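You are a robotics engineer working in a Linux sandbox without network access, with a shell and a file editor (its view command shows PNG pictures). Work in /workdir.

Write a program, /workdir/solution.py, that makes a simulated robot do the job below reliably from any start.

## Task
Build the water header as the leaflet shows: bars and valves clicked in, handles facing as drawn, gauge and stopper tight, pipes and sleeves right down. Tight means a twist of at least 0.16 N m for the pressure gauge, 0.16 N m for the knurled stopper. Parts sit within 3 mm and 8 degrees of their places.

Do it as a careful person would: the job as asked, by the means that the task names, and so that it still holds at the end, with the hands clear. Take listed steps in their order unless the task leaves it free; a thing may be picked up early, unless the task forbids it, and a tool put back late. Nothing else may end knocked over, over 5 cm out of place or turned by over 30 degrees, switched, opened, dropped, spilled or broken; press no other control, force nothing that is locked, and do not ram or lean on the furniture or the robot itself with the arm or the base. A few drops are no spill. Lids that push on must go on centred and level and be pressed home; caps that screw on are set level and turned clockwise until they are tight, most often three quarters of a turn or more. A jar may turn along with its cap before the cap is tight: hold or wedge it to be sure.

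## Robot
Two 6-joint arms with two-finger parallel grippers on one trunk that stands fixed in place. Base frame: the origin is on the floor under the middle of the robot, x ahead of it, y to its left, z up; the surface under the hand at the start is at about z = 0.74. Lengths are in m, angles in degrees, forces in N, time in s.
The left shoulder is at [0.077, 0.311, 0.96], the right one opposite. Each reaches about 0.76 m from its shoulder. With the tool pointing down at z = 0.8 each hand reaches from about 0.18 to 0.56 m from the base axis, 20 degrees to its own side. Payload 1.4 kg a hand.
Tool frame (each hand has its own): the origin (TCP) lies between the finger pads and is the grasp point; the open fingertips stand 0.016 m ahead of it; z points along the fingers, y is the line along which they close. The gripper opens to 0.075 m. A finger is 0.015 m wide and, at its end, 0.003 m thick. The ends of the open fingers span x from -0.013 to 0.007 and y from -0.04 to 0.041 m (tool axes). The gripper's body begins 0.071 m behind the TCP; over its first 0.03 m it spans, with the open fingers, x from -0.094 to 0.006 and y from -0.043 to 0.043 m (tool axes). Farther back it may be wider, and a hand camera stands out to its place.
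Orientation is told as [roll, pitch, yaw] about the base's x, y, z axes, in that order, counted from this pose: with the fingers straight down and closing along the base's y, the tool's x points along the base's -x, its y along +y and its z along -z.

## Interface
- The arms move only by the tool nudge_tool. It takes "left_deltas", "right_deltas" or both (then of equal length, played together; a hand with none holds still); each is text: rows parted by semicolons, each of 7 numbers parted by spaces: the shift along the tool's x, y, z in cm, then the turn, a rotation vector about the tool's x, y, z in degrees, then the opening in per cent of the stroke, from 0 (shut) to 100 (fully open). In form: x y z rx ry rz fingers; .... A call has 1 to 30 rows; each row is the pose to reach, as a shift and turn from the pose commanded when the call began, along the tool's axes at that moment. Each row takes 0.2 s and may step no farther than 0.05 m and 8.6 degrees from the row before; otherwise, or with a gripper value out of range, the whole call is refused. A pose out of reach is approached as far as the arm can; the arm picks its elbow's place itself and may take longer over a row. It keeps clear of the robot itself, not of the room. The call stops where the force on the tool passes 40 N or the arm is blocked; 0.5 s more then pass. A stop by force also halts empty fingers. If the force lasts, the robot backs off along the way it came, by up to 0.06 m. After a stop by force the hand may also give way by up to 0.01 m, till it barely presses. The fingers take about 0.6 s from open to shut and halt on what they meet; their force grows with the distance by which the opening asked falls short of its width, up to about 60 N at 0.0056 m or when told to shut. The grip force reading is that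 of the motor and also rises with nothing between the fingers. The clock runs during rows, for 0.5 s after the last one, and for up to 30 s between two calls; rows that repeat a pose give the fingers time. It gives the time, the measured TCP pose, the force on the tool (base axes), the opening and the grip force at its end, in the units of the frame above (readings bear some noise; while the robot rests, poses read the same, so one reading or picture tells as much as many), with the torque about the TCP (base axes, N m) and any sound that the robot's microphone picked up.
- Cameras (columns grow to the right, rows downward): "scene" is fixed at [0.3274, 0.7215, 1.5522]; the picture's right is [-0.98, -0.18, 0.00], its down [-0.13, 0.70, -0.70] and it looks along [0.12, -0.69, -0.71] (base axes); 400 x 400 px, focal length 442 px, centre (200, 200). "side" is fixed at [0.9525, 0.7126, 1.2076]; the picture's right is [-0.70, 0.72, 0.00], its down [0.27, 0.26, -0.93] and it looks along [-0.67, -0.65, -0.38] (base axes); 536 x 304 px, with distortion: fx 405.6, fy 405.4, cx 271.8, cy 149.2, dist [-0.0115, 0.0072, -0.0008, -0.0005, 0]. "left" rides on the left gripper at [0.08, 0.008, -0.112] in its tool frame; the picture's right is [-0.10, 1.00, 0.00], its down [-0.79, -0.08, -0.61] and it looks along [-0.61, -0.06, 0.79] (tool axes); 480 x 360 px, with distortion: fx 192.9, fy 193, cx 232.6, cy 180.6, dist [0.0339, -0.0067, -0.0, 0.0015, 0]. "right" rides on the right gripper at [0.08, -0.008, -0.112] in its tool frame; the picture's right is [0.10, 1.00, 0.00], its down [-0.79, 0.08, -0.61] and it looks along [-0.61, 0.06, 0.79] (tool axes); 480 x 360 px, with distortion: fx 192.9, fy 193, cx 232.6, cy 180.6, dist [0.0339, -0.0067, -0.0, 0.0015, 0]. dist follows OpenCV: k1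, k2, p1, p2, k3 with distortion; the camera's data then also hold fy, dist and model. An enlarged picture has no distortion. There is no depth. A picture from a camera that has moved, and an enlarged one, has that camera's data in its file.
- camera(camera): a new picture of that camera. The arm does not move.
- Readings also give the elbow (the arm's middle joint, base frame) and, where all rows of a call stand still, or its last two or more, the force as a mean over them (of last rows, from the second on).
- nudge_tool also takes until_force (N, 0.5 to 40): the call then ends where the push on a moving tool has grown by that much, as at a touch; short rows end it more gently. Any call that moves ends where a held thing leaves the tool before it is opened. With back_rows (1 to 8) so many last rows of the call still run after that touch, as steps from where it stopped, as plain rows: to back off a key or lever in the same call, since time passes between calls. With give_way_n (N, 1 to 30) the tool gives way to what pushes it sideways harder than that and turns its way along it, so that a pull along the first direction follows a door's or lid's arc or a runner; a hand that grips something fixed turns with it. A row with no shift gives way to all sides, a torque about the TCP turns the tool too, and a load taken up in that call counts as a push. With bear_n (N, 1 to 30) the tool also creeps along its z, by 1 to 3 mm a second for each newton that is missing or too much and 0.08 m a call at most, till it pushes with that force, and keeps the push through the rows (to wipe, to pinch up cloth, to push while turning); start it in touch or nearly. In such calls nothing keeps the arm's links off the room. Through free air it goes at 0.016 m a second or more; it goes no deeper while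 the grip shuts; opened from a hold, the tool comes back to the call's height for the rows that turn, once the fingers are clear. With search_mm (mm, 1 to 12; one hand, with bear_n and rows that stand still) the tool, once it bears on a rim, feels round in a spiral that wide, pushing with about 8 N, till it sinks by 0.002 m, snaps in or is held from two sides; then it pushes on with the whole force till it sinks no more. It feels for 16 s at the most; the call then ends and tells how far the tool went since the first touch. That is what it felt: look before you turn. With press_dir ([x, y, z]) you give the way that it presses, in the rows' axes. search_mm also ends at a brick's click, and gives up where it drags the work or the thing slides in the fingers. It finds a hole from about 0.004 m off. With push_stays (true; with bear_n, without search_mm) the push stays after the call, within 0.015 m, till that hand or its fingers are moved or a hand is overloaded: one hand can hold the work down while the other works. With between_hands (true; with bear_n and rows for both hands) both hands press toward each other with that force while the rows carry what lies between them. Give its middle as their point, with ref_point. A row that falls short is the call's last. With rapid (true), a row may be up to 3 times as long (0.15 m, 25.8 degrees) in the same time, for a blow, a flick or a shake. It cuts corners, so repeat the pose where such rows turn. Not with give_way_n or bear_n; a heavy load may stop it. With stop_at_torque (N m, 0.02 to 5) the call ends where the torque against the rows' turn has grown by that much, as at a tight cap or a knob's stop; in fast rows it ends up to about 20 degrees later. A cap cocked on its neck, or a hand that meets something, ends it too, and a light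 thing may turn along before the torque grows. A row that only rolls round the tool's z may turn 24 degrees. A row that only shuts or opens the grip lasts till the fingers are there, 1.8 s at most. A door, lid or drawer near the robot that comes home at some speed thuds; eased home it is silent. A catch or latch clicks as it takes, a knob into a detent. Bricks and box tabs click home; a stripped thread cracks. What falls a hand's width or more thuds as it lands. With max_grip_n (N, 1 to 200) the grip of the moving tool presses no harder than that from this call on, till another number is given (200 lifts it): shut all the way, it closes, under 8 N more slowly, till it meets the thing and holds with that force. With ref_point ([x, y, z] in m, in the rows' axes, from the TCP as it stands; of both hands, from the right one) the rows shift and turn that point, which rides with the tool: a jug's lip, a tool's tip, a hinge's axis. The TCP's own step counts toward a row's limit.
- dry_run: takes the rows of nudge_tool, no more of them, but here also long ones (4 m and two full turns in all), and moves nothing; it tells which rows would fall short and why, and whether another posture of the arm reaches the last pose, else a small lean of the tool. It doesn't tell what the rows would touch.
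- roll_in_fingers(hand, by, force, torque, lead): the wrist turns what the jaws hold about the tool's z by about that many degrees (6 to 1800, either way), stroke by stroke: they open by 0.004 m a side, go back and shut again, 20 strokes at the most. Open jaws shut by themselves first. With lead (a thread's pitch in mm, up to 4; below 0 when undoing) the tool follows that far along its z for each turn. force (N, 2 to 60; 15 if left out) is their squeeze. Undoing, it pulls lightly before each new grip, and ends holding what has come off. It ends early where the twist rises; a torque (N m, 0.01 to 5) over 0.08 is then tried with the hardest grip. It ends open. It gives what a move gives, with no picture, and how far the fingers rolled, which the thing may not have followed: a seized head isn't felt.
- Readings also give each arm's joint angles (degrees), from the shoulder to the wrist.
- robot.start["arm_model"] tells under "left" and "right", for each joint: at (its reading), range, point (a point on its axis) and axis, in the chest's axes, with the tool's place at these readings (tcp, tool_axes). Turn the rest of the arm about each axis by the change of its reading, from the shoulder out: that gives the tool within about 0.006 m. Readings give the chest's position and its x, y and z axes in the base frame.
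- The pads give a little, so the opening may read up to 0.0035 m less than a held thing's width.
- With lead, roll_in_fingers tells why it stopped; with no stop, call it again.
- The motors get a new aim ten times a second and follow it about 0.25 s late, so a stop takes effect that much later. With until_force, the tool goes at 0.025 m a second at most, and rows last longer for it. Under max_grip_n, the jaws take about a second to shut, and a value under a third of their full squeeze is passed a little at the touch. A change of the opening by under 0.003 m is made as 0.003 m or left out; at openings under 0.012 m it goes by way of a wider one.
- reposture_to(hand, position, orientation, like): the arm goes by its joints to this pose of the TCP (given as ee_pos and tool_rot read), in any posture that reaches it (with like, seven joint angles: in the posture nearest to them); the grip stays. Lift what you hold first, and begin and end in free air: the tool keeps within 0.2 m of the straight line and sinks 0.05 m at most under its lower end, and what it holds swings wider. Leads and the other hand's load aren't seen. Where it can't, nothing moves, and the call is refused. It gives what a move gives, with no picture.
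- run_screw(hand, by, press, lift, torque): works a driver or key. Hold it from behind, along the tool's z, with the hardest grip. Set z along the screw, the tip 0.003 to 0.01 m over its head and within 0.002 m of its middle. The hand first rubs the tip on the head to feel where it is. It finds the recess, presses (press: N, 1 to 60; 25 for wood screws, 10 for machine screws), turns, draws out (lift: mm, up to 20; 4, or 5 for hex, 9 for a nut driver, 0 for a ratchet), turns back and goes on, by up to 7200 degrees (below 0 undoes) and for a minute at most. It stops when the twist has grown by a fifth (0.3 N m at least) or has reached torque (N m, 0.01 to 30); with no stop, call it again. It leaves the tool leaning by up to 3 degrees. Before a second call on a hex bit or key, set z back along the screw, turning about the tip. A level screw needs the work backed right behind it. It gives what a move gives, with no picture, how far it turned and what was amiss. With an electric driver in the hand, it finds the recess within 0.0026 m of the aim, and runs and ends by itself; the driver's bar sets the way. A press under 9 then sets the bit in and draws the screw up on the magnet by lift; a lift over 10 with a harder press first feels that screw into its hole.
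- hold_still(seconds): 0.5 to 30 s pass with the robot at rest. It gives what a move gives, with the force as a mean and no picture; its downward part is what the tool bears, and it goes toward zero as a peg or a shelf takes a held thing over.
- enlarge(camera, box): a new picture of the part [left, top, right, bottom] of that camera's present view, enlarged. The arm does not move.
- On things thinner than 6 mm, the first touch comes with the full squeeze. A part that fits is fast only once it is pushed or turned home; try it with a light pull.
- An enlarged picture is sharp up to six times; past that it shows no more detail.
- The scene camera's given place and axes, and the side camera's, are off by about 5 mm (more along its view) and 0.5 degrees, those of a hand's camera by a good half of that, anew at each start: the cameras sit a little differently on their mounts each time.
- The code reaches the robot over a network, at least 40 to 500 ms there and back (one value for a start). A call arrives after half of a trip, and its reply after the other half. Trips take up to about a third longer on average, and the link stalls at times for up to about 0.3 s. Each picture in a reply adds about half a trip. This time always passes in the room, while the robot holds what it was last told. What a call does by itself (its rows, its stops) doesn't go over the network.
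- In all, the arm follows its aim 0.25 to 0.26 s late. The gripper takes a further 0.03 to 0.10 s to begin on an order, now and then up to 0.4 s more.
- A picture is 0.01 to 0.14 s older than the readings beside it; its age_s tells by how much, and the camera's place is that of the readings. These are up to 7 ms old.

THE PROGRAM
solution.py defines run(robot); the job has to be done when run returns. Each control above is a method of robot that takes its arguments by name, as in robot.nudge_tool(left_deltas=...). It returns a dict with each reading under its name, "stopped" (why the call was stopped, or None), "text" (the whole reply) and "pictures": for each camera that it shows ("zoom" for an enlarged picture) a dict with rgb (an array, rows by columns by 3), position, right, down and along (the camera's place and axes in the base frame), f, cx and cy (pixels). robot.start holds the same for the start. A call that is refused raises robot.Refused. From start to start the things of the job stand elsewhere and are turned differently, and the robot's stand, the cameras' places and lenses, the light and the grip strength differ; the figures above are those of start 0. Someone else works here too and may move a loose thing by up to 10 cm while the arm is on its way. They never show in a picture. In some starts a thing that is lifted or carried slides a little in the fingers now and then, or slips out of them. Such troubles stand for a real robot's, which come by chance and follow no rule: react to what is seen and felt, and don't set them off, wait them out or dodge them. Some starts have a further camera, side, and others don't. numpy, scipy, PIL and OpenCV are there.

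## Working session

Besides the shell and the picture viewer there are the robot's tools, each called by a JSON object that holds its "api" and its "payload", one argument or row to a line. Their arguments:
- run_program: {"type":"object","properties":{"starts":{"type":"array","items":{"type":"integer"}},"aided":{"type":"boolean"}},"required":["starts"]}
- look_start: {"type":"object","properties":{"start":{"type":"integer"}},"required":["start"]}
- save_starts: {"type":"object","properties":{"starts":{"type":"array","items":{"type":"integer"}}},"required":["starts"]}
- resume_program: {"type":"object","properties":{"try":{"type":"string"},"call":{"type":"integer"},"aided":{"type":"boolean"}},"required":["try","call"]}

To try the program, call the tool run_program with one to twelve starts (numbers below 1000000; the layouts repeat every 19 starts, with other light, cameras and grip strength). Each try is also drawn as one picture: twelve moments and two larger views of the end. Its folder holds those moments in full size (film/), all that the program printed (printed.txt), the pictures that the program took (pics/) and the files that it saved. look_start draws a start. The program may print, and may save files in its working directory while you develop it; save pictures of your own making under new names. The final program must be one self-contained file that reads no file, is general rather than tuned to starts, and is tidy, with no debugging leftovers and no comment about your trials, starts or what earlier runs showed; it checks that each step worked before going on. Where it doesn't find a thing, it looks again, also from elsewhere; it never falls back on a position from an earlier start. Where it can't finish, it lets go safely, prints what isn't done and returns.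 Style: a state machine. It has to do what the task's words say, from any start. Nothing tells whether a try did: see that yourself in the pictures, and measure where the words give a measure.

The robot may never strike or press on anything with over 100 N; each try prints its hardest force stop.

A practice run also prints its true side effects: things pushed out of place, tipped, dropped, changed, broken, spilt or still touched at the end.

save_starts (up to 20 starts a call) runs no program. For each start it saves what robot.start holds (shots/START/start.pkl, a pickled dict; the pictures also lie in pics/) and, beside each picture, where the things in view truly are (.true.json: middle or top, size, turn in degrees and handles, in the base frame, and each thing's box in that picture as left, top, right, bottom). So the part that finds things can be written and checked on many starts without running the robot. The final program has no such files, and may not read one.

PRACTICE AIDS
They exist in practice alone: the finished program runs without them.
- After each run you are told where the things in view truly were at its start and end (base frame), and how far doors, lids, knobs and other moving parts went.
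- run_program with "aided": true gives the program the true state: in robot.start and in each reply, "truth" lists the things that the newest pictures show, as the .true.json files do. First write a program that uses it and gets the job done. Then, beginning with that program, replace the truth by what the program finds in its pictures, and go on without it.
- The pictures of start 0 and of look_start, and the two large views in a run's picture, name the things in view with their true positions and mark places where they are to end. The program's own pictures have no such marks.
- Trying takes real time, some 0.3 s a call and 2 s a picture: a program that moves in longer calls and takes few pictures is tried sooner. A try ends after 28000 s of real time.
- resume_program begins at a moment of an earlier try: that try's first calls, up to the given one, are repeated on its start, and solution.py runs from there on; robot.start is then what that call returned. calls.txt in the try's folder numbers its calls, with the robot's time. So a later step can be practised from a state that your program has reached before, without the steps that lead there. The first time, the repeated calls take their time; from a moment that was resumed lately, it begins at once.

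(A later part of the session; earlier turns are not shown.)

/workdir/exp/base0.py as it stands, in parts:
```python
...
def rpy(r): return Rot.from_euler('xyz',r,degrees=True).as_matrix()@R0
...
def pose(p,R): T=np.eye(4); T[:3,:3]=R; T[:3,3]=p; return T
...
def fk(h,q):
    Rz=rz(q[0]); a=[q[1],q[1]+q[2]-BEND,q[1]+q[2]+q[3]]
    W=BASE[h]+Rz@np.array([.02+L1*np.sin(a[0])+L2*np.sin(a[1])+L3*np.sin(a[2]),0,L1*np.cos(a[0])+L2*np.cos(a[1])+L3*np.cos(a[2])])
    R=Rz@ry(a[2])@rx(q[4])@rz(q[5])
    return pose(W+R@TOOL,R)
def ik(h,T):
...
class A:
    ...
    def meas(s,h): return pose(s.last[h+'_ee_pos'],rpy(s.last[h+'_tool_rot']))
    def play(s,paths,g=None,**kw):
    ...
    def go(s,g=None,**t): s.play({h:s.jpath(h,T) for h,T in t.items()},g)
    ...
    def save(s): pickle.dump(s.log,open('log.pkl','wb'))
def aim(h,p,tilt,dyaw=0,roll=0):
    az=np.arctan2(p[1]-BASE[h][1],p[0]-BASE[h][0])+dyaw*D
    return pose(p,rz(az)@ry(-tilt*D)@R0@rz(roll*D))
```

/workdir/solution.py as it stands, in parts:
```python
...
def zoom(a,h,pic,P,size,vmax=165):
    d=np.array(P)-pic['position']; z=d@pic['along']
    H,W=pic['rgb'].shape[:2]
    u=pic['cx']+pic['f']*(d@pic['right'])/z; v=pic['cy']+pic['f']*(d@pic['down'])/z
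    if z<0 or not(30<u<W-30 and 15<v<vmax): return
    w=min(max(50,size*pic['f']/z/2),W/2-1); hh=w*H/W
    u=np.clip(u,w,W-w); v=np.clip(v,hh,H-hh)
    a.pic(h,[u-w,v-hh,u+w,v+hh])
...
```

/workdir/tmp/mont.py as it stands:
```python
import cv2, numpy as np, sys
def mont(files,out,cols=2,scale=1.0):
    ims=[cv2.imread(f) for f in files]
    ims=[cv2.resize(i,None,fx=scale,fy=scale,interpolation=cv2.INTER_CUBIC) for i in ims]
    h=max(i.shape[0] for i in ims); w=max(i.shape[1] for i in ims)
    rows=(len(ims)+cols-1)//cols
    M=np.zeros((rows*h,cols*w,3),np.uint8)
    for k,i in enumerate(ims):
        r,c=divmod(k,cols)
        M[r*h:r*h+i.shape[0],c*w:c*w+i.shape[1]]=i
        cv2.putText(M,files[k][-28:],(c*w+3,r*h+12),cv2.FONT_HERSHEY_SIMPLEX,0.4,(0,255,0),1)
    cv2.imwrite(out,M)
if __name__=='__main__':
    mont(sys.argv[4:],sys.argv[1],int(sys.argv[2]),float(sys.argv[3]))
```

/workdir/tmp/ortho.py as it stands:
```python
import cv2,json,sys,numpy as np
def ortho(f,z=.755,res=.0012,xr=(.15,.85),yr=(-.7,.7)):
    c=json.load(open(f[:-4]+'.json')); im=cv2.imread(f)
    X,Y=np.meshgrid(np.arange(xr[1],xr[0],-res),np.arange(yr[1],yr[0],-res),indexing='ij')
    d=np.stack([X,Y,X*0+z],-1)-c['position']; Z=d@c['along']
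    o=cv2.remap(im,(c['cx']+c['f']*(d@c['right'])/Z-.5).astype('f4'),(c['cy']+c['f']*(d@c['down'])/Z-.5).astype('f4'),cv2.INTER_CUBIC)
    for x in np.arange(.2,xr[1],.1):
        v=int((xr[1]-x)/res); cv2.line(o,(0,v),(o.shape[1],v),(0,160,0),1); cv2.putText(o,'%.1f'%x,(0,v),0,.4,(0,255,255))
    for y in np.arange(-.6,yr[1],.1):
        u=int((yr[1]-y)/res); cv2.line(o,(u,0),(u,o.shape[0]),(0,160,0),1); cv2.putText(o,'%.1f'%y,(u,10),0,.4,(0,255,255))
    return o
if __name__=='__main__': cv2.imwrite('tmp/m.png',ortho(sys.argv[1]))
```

```bash
cd /workdir; cp solution.py exp/closeups.py
cat exp/base0.py - > solution.py <<'E'
def run(robot):
    a=A(robot); t=time.time()
    np.set_printoptions(precision=2,suppress=True,linewidth=170)
    rng=np.random.default_rng(0); h='right'
    T0=aim(h,[.54,.0,.89],38); band=np.array([.4,1.1,1.1,.8,.8,.8])*D
    a.go(right=T0)
    hi=band.copy(); lo=-band.copy(); out=open('fine.txt','w')
    for k in range(8):
        T=T0.copy(); T[:3,3]+=rng.normal(0,.004,3); qt=ik(h,T)
        for it in range(3):
            qm=ik(h,a.meas(h)); qc=ik(h,a.cmd[h]); e=qt-qm
            mv=abs(e)>.06*D
            q=np.where(mv,qt+np.where(e>0,hi,lo),qc)
            a.play({h:[fk(h,(q+qc)/2),fk(h,q)]})
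            q2=ik(h,a.meas(h)); off=q-q2
            hi=np.where(mv&(e>0),off,hi); lo=np.where(mv&(e<0),off,lo)
            print(k,it,((a.meas(h)[:3,3]-T[:3,3])*1e3).round(1),'need',e/D,'got',(q2-qm)/D,'off',(off/D).round(1),file=out)
    for k in range(8):
        T=T0.copy(); T[:3,3]+=rng.normal(0,.004,3); qt=ik(h,T); sg=np.array([1,1,-1,1,-1,1])
        a.play({h:[fk(h,qt+band*sg*m) for m in (1.8,-1.8,1.6,-1.4,1.2,-1,.8,-.6,.3,0)]})
        print('dither',((a.meas(h)[:3,3]-T[:3,3])*1e3).round(1),(qt-ik(h,a.meas(h)))/D,a.last['right_ft_force'],file=out)
    p=a.meas(h); a.last=robot.hold_still(seconds=3); print('creep',(a.meas(h)[:3,3]-p[:3,3])*1e3,file=out)
    out.close()
E
python3 tmp/mont.py tmp/m.png 3 1.2 $(ls runs/007_start17/pics/*zoom.png | tail -10 | sed -n '1p;2p;3p;4p;6p;7p;8p;9p;10p')
```

```text
(no output)
```

View /workdir/tmp/m.png

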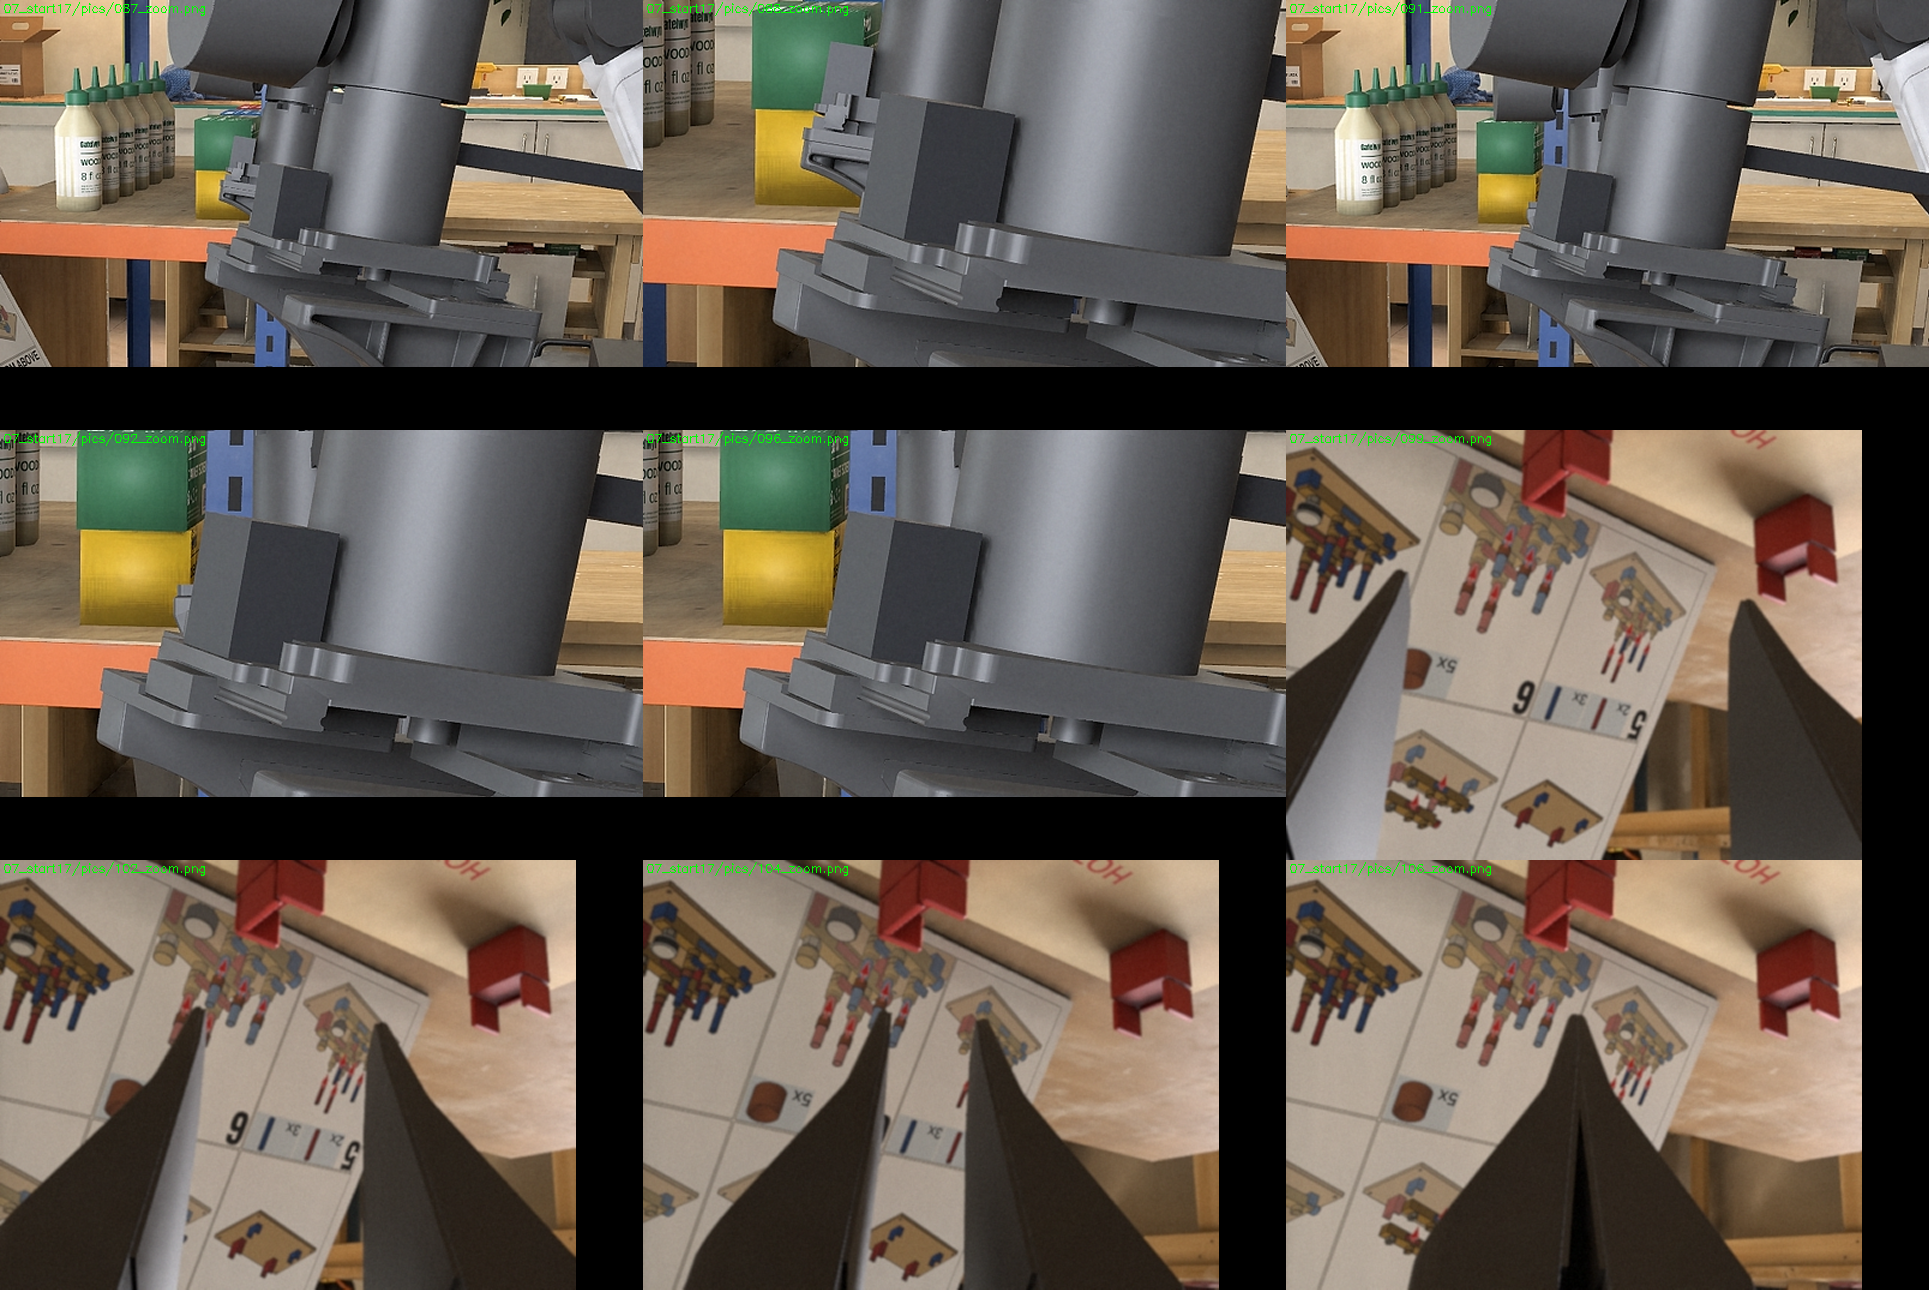

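{"api": "run_program", "payload": {
  "starts": [17],
  "aided": true
}}

```text
start 17: the program ran to its end; ended at 53 s after 34 calls; force stops 0; side effects: none; picture: runs/008_start17/film.png
truly, at the start (base frame, m): blue pipe stub middle [0.524, 0.539, 0.796], turned -82.0 degrees; copper sleeve middle [0.389, -0.329, 0.764], turned -91.0 degrees; blue pipe stub middle [0.53, 0.49, 0.796], turned -82.0 degrees; copper sleeve middle [0.391, -0.279, 0.764], turned -91.0 degrees; blue pipe stub middle [0.537, 0.44, 0.796], turned -82.0 degrees; copper sleeve middle [0.392, -0.229, 0.764], turned -91.0 degrees; red pipe stub middle [0.543, 0.391, 0.796], turned -82.0 degrees; copper sleeve middle [0.393, -0.179, 0.764], turned -91.0 degrees; red pipe stub middle [0.55, 0.341, 0.796], turned -82.0 degrees; copper sleeve middle [0.394, -0.129, 0.764], turned -91.0 degrees; cold water bar middle [0.389, 0.289, 0.77], turned 75.0 degrees; blue handled valve middle [0.463, -0.131, 0.778], turned -91.0 degrees; blue handled valve middle [0.462, -0.181, 0.778], turned -91.0 degrees; blue handled valve middle [0.461, -0.231, 0.778], turned -91.0 degrees; hot water bar middle [0.462, 0.431, 0.777], turned -82.0 degrees; red handled valve middle [0.459, -0.281, 0.778], turned -91.0 degrees
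truly, at the end (base frame, m): blue pipe stub middle [0.524, 0.539, 0.796], turned -82.0 degrees; copper sleeve middle [0.389, -0.329, 0.764], turned -91.0 degrees; blue pipe stub middle [0.53, 0.49, 0.796], turned -82.0 degrees; copper sleeve middle [0.391, -0.279, 0.764], turned -91.0 degrees; blue pipe stub middle [0.537, 0.44, 0.796], turned -82.0 degrees; copper sleeve middle [0.392, -0.229, 0.764], turned -91.0 degrees; red pipe stub middle [0.543, 0.391, 0.796], turned -82.0 degrees; copper sleeve middle [0.393, -0.179, 0.764], turned -91.0 degrees; red pipe stub middle [0.55, 0.341, 0.796], turned -82.0 degrees; copper sleeve middle [0.394, -0.129, 0.764], turned -91.0 degrees; cold water bar middle [0.389, 0.289, 0.77], turned 75.0 degrees; blue handled valve middle [0.463, -0.131, 0.778], turned -91.0 degrees; blue handled valve middle [0.462, -0.181, 0.778], turned -91.0 degrees; blue handled valve middle [0.461, -0.231, 0.778], turned -91.0 degrees; hot water bar middle [0.462, 0.431, 0.777], turned -82.0 degrees; red handled valve middle [0.459, -0.281, 0.778], turned -91.0 degrees
```

```bash
cd /workdir; sed 's/  */ /g' runs/008_start17/fine.txt
cat exp/base0.py > solution.py; sed -n '/^def zoom/,/^def look/p' exp/closeups.py | head -n -1 >> solution.py; cat >> solution.py <<'E'
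def run(robot):
    a=A(robot)
    side=robot.start['pictures']['side']; P=np.array([.36,.30,.92]); v=side['position']-P; v/=np.linalg.norm(v)
    for ax,g in((1,100),(1,0),(0,100),(0,25)):
        best=None
        for sg in(1,-1):
            for ang in range(-60,61,10):
                z=np.array([0,0,-1.]); z-=v*(z@v); z/=np.linalg.norm(z); z=Rot.from_rotvec(v*ang*D).apply(z)
                R=np.c_[np.cross(sg*v,z),sg*v,z] if ax==1 else np.c_[sg*v,np.cross(z,sg*v),z]
                if ik('left',pose(P,R)) is not None and(best is None or abs(ang)<best[0]): best=(abs(ang),pose(P,R))
        if best:
            a.go(g,left=best[1]); T=best[1]
            zoom(a,'side',side,(T@[-.02,0,-.11,1])[:3],.60,1e3); zoom(a,'side',side,(T@[-.02,0,-.04,1])[:3],.28,1e3)
    a.save()
E
```

```text
0 0 [-1.9 0.6 3.9] need [-0.51 1.36 -1.87 -0.39 -0.13 0.23] got [-0.36 0.68 -1.51 -0.27 -0.14 0.35] off [-0.5 1.8 -1.5 -0.9 -0.8 0.7]
0 1 [ 0.8 -0.2 -0.4] need [-0.14 0.68 -0.36 -0.12 0.01 -0.12] got [-0.23 0.76 -0.37 -0.29 -0.08 -0.1 ] off [-0.5 1.7 -1.5 -0.7 -0.7 -0.8]
0 2 [1. 2.3 3.6] need [ 0.08 -0.08 0.01 0.17 0.09 -0.02] got [ 0.3 -0.14 -0.5 0.23 0.27 -0.16] off [ 0.2 -1. -1. 0.7 0.6 -0.7]
1 0 [0.1 0.2 0.9] need [-0.36 -0.13 1.1 -0.46 -0.28 0.02] got [-0.4 -0.03 0.67 -0.04 -0.52 -0.16] off [-0.4 -1.1 1.5 -1.2 -0.5 -0.5]
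1 1 [-1.1 -1.9 -3.6] need [ 0.04 -0.11 0.42 -0.42 0.24 0.19] got [-0.08 0.01 0.85 -0.45 0.2 0.25] off [-0.3 -1.3 1.1 -1.1 0.7 0.6]
1 2 [5.1 4.3 7.2] need [ 0.12 -0.11 -0.42 0.03 0.05 -0.07] got [ 0.26 -0.03 -1.51 -0.46 0.14 -0.18] off [ 0. -1.3 -0.4 -0.7 0.5 -0.7]
2 0 [-0.5 -1.8 -6.7] need [ 0.15 2. -1.58 1.08 0.08 0.34] got [ 0.09 2.49 -1.16 0.78 0.29 0.22] off [ 0.1 1.2 -0.8 1. 0.5 0.7]
2 1 [-1.5 -2.1 -6.8] need [ 0.05 -0.48 -0.42 0.3 -0.21 0.12] got [-0.04 0.01 -0.13 0.42 -0.2 0.13] off [ 0.1 -1.8 -1.1 0.9 -0.6 0.7]
2 2 [ 1.8 0.4 -1. ] need [ 0.1 -0.5 -0.28 -0.12 -0. -0.01] got [ 0.04 -0.08 -0.74 -0.18 0.03 0.03] off [ 0.2 -2.3 -0.6 -1.1 -0.6 0.7]
3 0 [-1.3 -1.4 -1.2] need [ 0.07 -3.68 5.46 -1.68 -0.02 -0.03] got [ 0.01 -4.01 6.25 -2.05 -0.03 0.08] off [ 0.2 -1.9 0.3 -0.7 -0.5 0.6]
3 1 [-2.9 -2.1 -4.4] need [ 0.06 0.33 -0.79 0.36 0.01 -0.11] got [ 0.02 0.15 0.25 0.1 -0.05 -0.07] off [ 0.3 1.4 -1.6 1.2 -0.5 -0.7]
3 2 [-0.2 -1.4 1.5] need [ 0.05 0.18 -1.04 0.27 0.06 -0.05] got [-0. -0.05 -1.05 0.6 0.21 -0.24] off [ 0.3 1.6 -1.6 0.8 0.3 -0.5]
4 0 [-0.1 -2. 0.3] need [ 0.47 -0.19 1.92 -1.83 0.11 0.53] got [ 0.29 -0.16 1.62 -1.16 0.06 0.47] off [ 0.4 -2. 0.6 -1.4 0.4 0.8]
4 1 [ 1. -0.7 1. ] need [ 0.18 -0.03 0.3 -0.67 0.05 0.06] got [ 0.01 -0.05 0.16 -0.6 -0.13 0.08] off [ 0.6 -1.9 0.8 -1.5 0.5 0.7]
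4 2 [1.8 2. 1.9] need [ 0.17 0.02 0.14 -0.06 0.18 -0.02] got [ 0.2 0.06 -0.09 -0.48 0.07 0.08] off [ 0.6 -2. 1. -1. 0.5 0.6]
5 0 [3.1 3.8 6.2] need [-0.55 0.94 -2.33 1.99 -0.21 -0.52] got [-0.37 0.63 -2.57 1.13 -0.12 -0.52] off [-0.6 1.9 -1.4 1.7 -0.6 -0.7]
5 1 [-2.8 -3.1 -8. ] need [-0.18 0.31 0.24 0.85 -0.09 0.01] got [-0.3 0.99 0.24 1.67 -0.12 -0.16] off [-0.5 1.2 1. 0.9 -0.6 -0.6]
5 2 [-3.1 1. -6.2] need [ 0.12 -0.68 -0. -0.81 0.02 0.17] got [ 0.36 -0.13 0.07 -0.54 -0.01 0.13] off [ 0.3 -2.5 0.9 -1.3 -0.6 0.8]
6 0 [2.2 1.5 8.7] need [ 0.09 1.29 -3.46 1.27 0.24 0.31] got [ 0.08 0.26 -2.97 0.31 0.14 0.29] off [ 0.4 2.3 -1.9 1.8 0.6 0.8]
6 1 [-2.1 -1.2 -6. ] need [ 0.01 1.03 -0.48 0.96 0.1 0.01] got [ 0.01 1.56 -0.5 1.43 0.06 0.1 ] off [ 0.3 1.7 -1.9 1.4 0.6 0.7]
6 2 [2.5 1.5 4.7] need [ 0. -0.54 0.01 -0.47 0.04 -0.08] got [ 0.02 -0.7 -0.42 -0.68 0.1 -0.15] off [ 0.3 -2.3 -1.4 -1.1 0.5 -0.7]
7 0 [ 1.7 -1.1 4.9] need [-0.91 -0.02 0.3 0.52 -0.61 -0.64] got [-1.09 -0.35 -0.06 0.81 -0.62 -0.78] off [-0.3 -2. 1.3 1.1 -0.6 -0.5]
7 1 [-0.8 0.9 -3.5] need [ 0.18 0.33 0.37 -0.3 0.01 0.14] got [ 0.27 0.79 0.18 -0.17 -0. 0.37] off [ 0.3 1.3 1.5 -1.2 -0.6 0.6]
7 2 [ 0.8 -0.8 -2.5] need [-0.09 -0.46 0.19 -0.12 0.02 -0.23] got [-0.25 -0.1 0.04 -0.13 -0.09 -0.12] off [-0.2 -2.7 1.7 -1.2 -0.5 -0.7]
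dither [-1.5 -2.9 -4.8] [ 0.19 -0.3 -0.18 -0.42 0.09 -0.01] [0.9, 0.8, -0.2]
dither [ -1.8 -3.3 -18.2] [ 0.26 -1.92 0.06 -0.24 0.29 0.13] [5.3, 2.1, -0.7]
dither [ -3. -1.8 -15.9] [ 0.04 -1.58 -0.08 -0.24 0.18 0.1 ] [6.1, 3.2, -0.8]
dither [-1.7 -1.1 -4.2] [ 0.05 -0.21 -0.33 -0.06 0.17 -0.04] [-1.7, -0.6, -0.8]
dither [ -1.1 -0.4 -12.3] [ 0. -1.53 0.44 -0.31 0.1 -0. ] [6.3, 3.9, 0.0]
dither [-0.5 1. -3.7] [-0.19 -0.36 -0.12 0.28 -0.35 -0.31] [-4.7, -2.0, -2.1]
dither [ 0.2 -1.6 5.2] [ 0.17 0.67 -0.1 -0.26 0.1 0.13] [-3.7, -3.2, -0.6]
dither [ 0.1 -1.8 -6.8] [ 0.21 -0.57 -0.3 0.27 0.25 0.32] [1.3, 1.1, -0.8]
creep [-0.1 0.1 0.2]
```

{"api": "run_program", "payload": {
  "starts": [17],
  "aided": true
}}

```text
start 17: the program ran to its end; ended at 10 s after 12 calls; force stops 0; side effects: none; picture: runs/009_start17/film.png
truly, at the start (base frame, m): blue pipe stub middle [0.524, 0.539, 0.796], turned -82.0 degrees; copper sleeve middle [0.389, -0.329, 0.764], turned -91.0 degrees; blue pipe stub middle [0.53, 0.49, 0.796], turned -82.0 degrees; copper sleeve middle [0.391, -0.279, 0.764], turned -91.0 degrees; blue pipe stub middle [0.537, 0.44, 0.796], turned -82.0 degrees; copper sleeve middle [0.392, -0.229, 0.764], turned -91.0 degrees; red pipe stub middle [0.543, 0.391, 0.796], turned -82.0 degrees; copper sleeve middle [0.393, -0.179, 0.764], turned -91.0 degrees; red pipe stub middle [0.55, 0.341, 0.796], turned -82.0 degrees; copper sleeve middle [0.394, -0.129, 0.764], turned -91.0 degrees; cold water bar middle [0.389, 0.289, 0.77], turned 75.0 degrees; blue handled valve middle [0.463, -0.131, 0.778], turned -91.0 degrees; blue handled valve middle [0.462, -0.181, 0.778], turned -91.0 degrees; blue handled valve middle [0.461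, -0.231, 0.778], turned -91.0 degrees; hot water bar middle [0.462, 0.431, 0.777], turned -82.0 degrees; red handled valve middle [0.459, -0.281, 0.778], turned -91.0 degrees
truly, at the end (base frame, m): blue pipe stub middle [0.524, 0.539, 0.796], turned -82.0 degrees; copper sleeve middle [0.389, -0.329, 0.764], turned -91.0 degrees; blue pipe stub middle [0.53, 0.49, 0.796], turned -82.0 degrees; copper sleeve middle [0.391, -0.279, 0.764], turned -91.0 degrees; blue pipe stub middle [0.537, 0.44, 0.796], turned -82.0 degrees; copper sleeve middle [0.392, -0.229, 0.764], turned -91.0 degrees; red pipe stub middle [0.543, 0.391, 0.796], turned -82.0 degrees; copper sleeve middle [0.393, -0.179, 0.764], turned -91.0 degrees; red pipe stub middle [0.55, 0.341, 0.796], turned -82.0 degrees; copper sleeve middle [0.394, -0.129, 0.764], turned -91.0 degrees; cold water bar middle [0.389, 0.289, 0.77], turned 75.0 degrees; blue handled valve middle [0.463, -0.131, 0.778], turned -91.0 degrees; blue handled valve middle [0.462, -0.181, 0.778], turned -91.0 degrees; blue handled valve middle [0.461, -0.231, 0.778], turned -91.0 degrees; hot water bar middle [0.462, 0.431, 0.777], turned -82.0 degrees; red handled valve middle [0.459, -0.281, 0.778], turned -91.0 degrees
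```

```bash
cd /workdir
python3 - <<'E'
exec(open('/workdir/exp/base0.py').read())
import glob
L=[e for e in pickle.load(open('runs/009_start17/log.pkl','rb')) if e[0]=='pic']
fs=sorted(glob.glob('runs/009_start17/pics/*zoom.png')); out=[]
for i,ax,big in((0,0,1),(1,0,0),(3,0,0),(4,1,1),(5,1,0),(7,1,0)):
    c=L[i][3]; r=L[i][4]; T=pose(r['left_ee_pos'],rpy(r['left_tool_rot'])); im=cv2.imread(fs[i])
    res=.0006 if big else .00025; a0=(-.19 if big else -.115) if ax==0 else -res*280; z0=-.28 if big else -.10
    Z,Aa=np.meshgrid(z0+np.arange(520)*res,a0+np.arange(560)*res,indexing='ij'); P=np.zeros(Z.shape+(3,)); P[...,2]=Z; P[...,ax]=Aa
    d=P@T[:3,:3].T+T[:3,3]-c['position']; W=d@c['along']
    o=cv2.remap(im,(c['cx']+c['f']*(d@c['right'])/W-.5).astype('f4'),(c['cy']+c['f']*(d@c['down'])/W-.5).astype('f4'),cv2.INTER_CUBIC)
    st=50 if big else 20
    for m in range(-300,300,st):
        u=int((m/1e3-a0)/res); v=int((m/1e3-z0)/res)
        cv2.line(o,(u,0),(u,520),(0,170,0)); cv2.line(o,(0,v),(560,v),(0,170,0)); cv2.putText(o,str(m),(u,515),0,.4,(255,0,255)); cv2.putText(o,str(m),(0,v),0,.4,(255,0,255))
    out.append(o)
cv2.imwrite('tmp/m.png',np.vstack([np.hstack(out[:3]),np.hstack(out[3:])]))
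E
```

```text
(no output)
```

View /workdir/tmp/m.png

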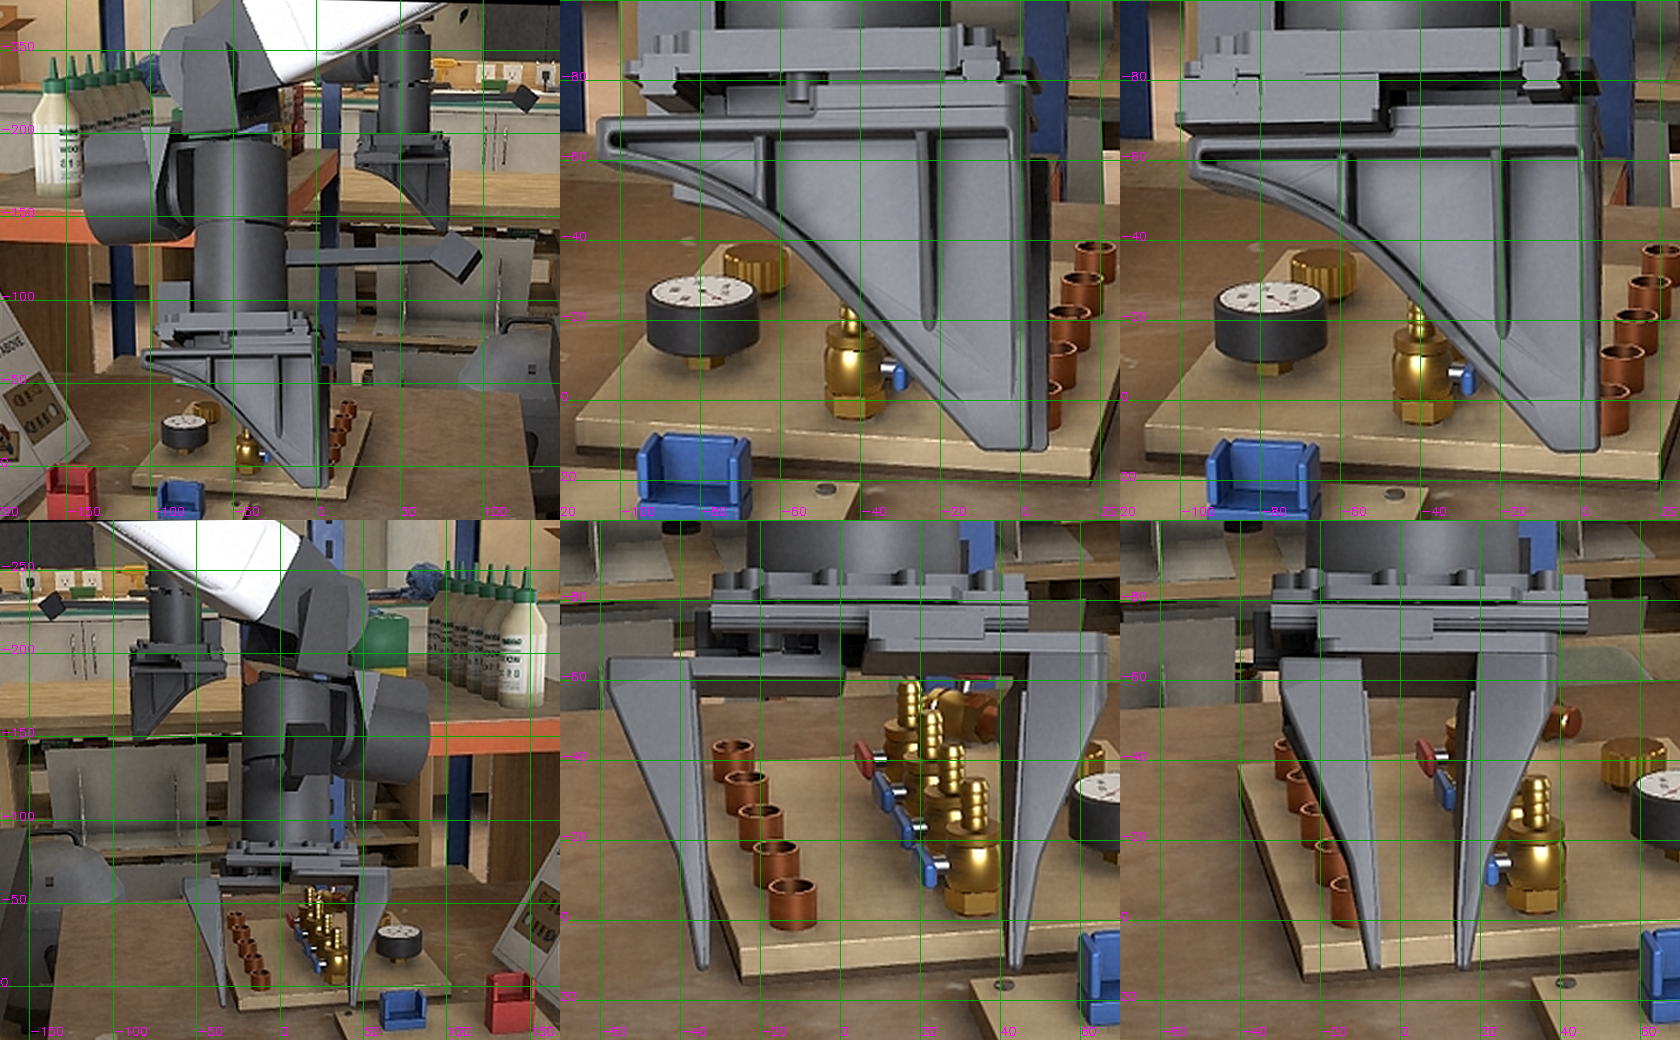

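```bash
cd /workdir
ls runs/007_start17/pics/*.png | sed 's/.*\///;s/.png//' | tr '\n' ' '; python3 tmp/mont.py tmp/m.png 4 1.0 $(ls runs/007_start17/pics/*zoom.png | sed -n '1p;3p;4p;5p;6p;8p;9p;10p;19p;21p;22p;23p;24p;25p;26p;27p')
```

```text
000_left 000_right 000_scene 000_side 002_right 003_zoom 004_zoom 005_zoom 006_zoom 009_right 010_zoom 011_zoom 012_zoom 013_zoom 015_right 016_zoom 017_zoom 018_zoom 019_zoom 020_zoom 023_right 024_zoom 025_zoom 026_zoom 027_zoom 028_zoom 030_right 031_zoom 032_zoom 033_zoom 034_zoom 038_left 039_zoom 040_zoom 041_zoom 042_zoom 045_left 046_zoom 047_zoom 048_zoom 050_left 051_zoom 052_zoom 053_zoom 054_zoom 057_left 058_zoom 059_zoom 060_zoom 062_left 063_zoom 064_zoom 065_zoom 068_left 069_zoom 070_zoom 071_zoom 072_zoom 073_zoom 075_left 076_zoom 077_zoom 078_zoom 079_zoom 080_zoom 084_right 085_zoom 087_zoom 088_zoom 091_zoom 092_zoom 094_zoom 096_zoom 099_zoom 102_zoom 104_zoom 106_zoom 
```

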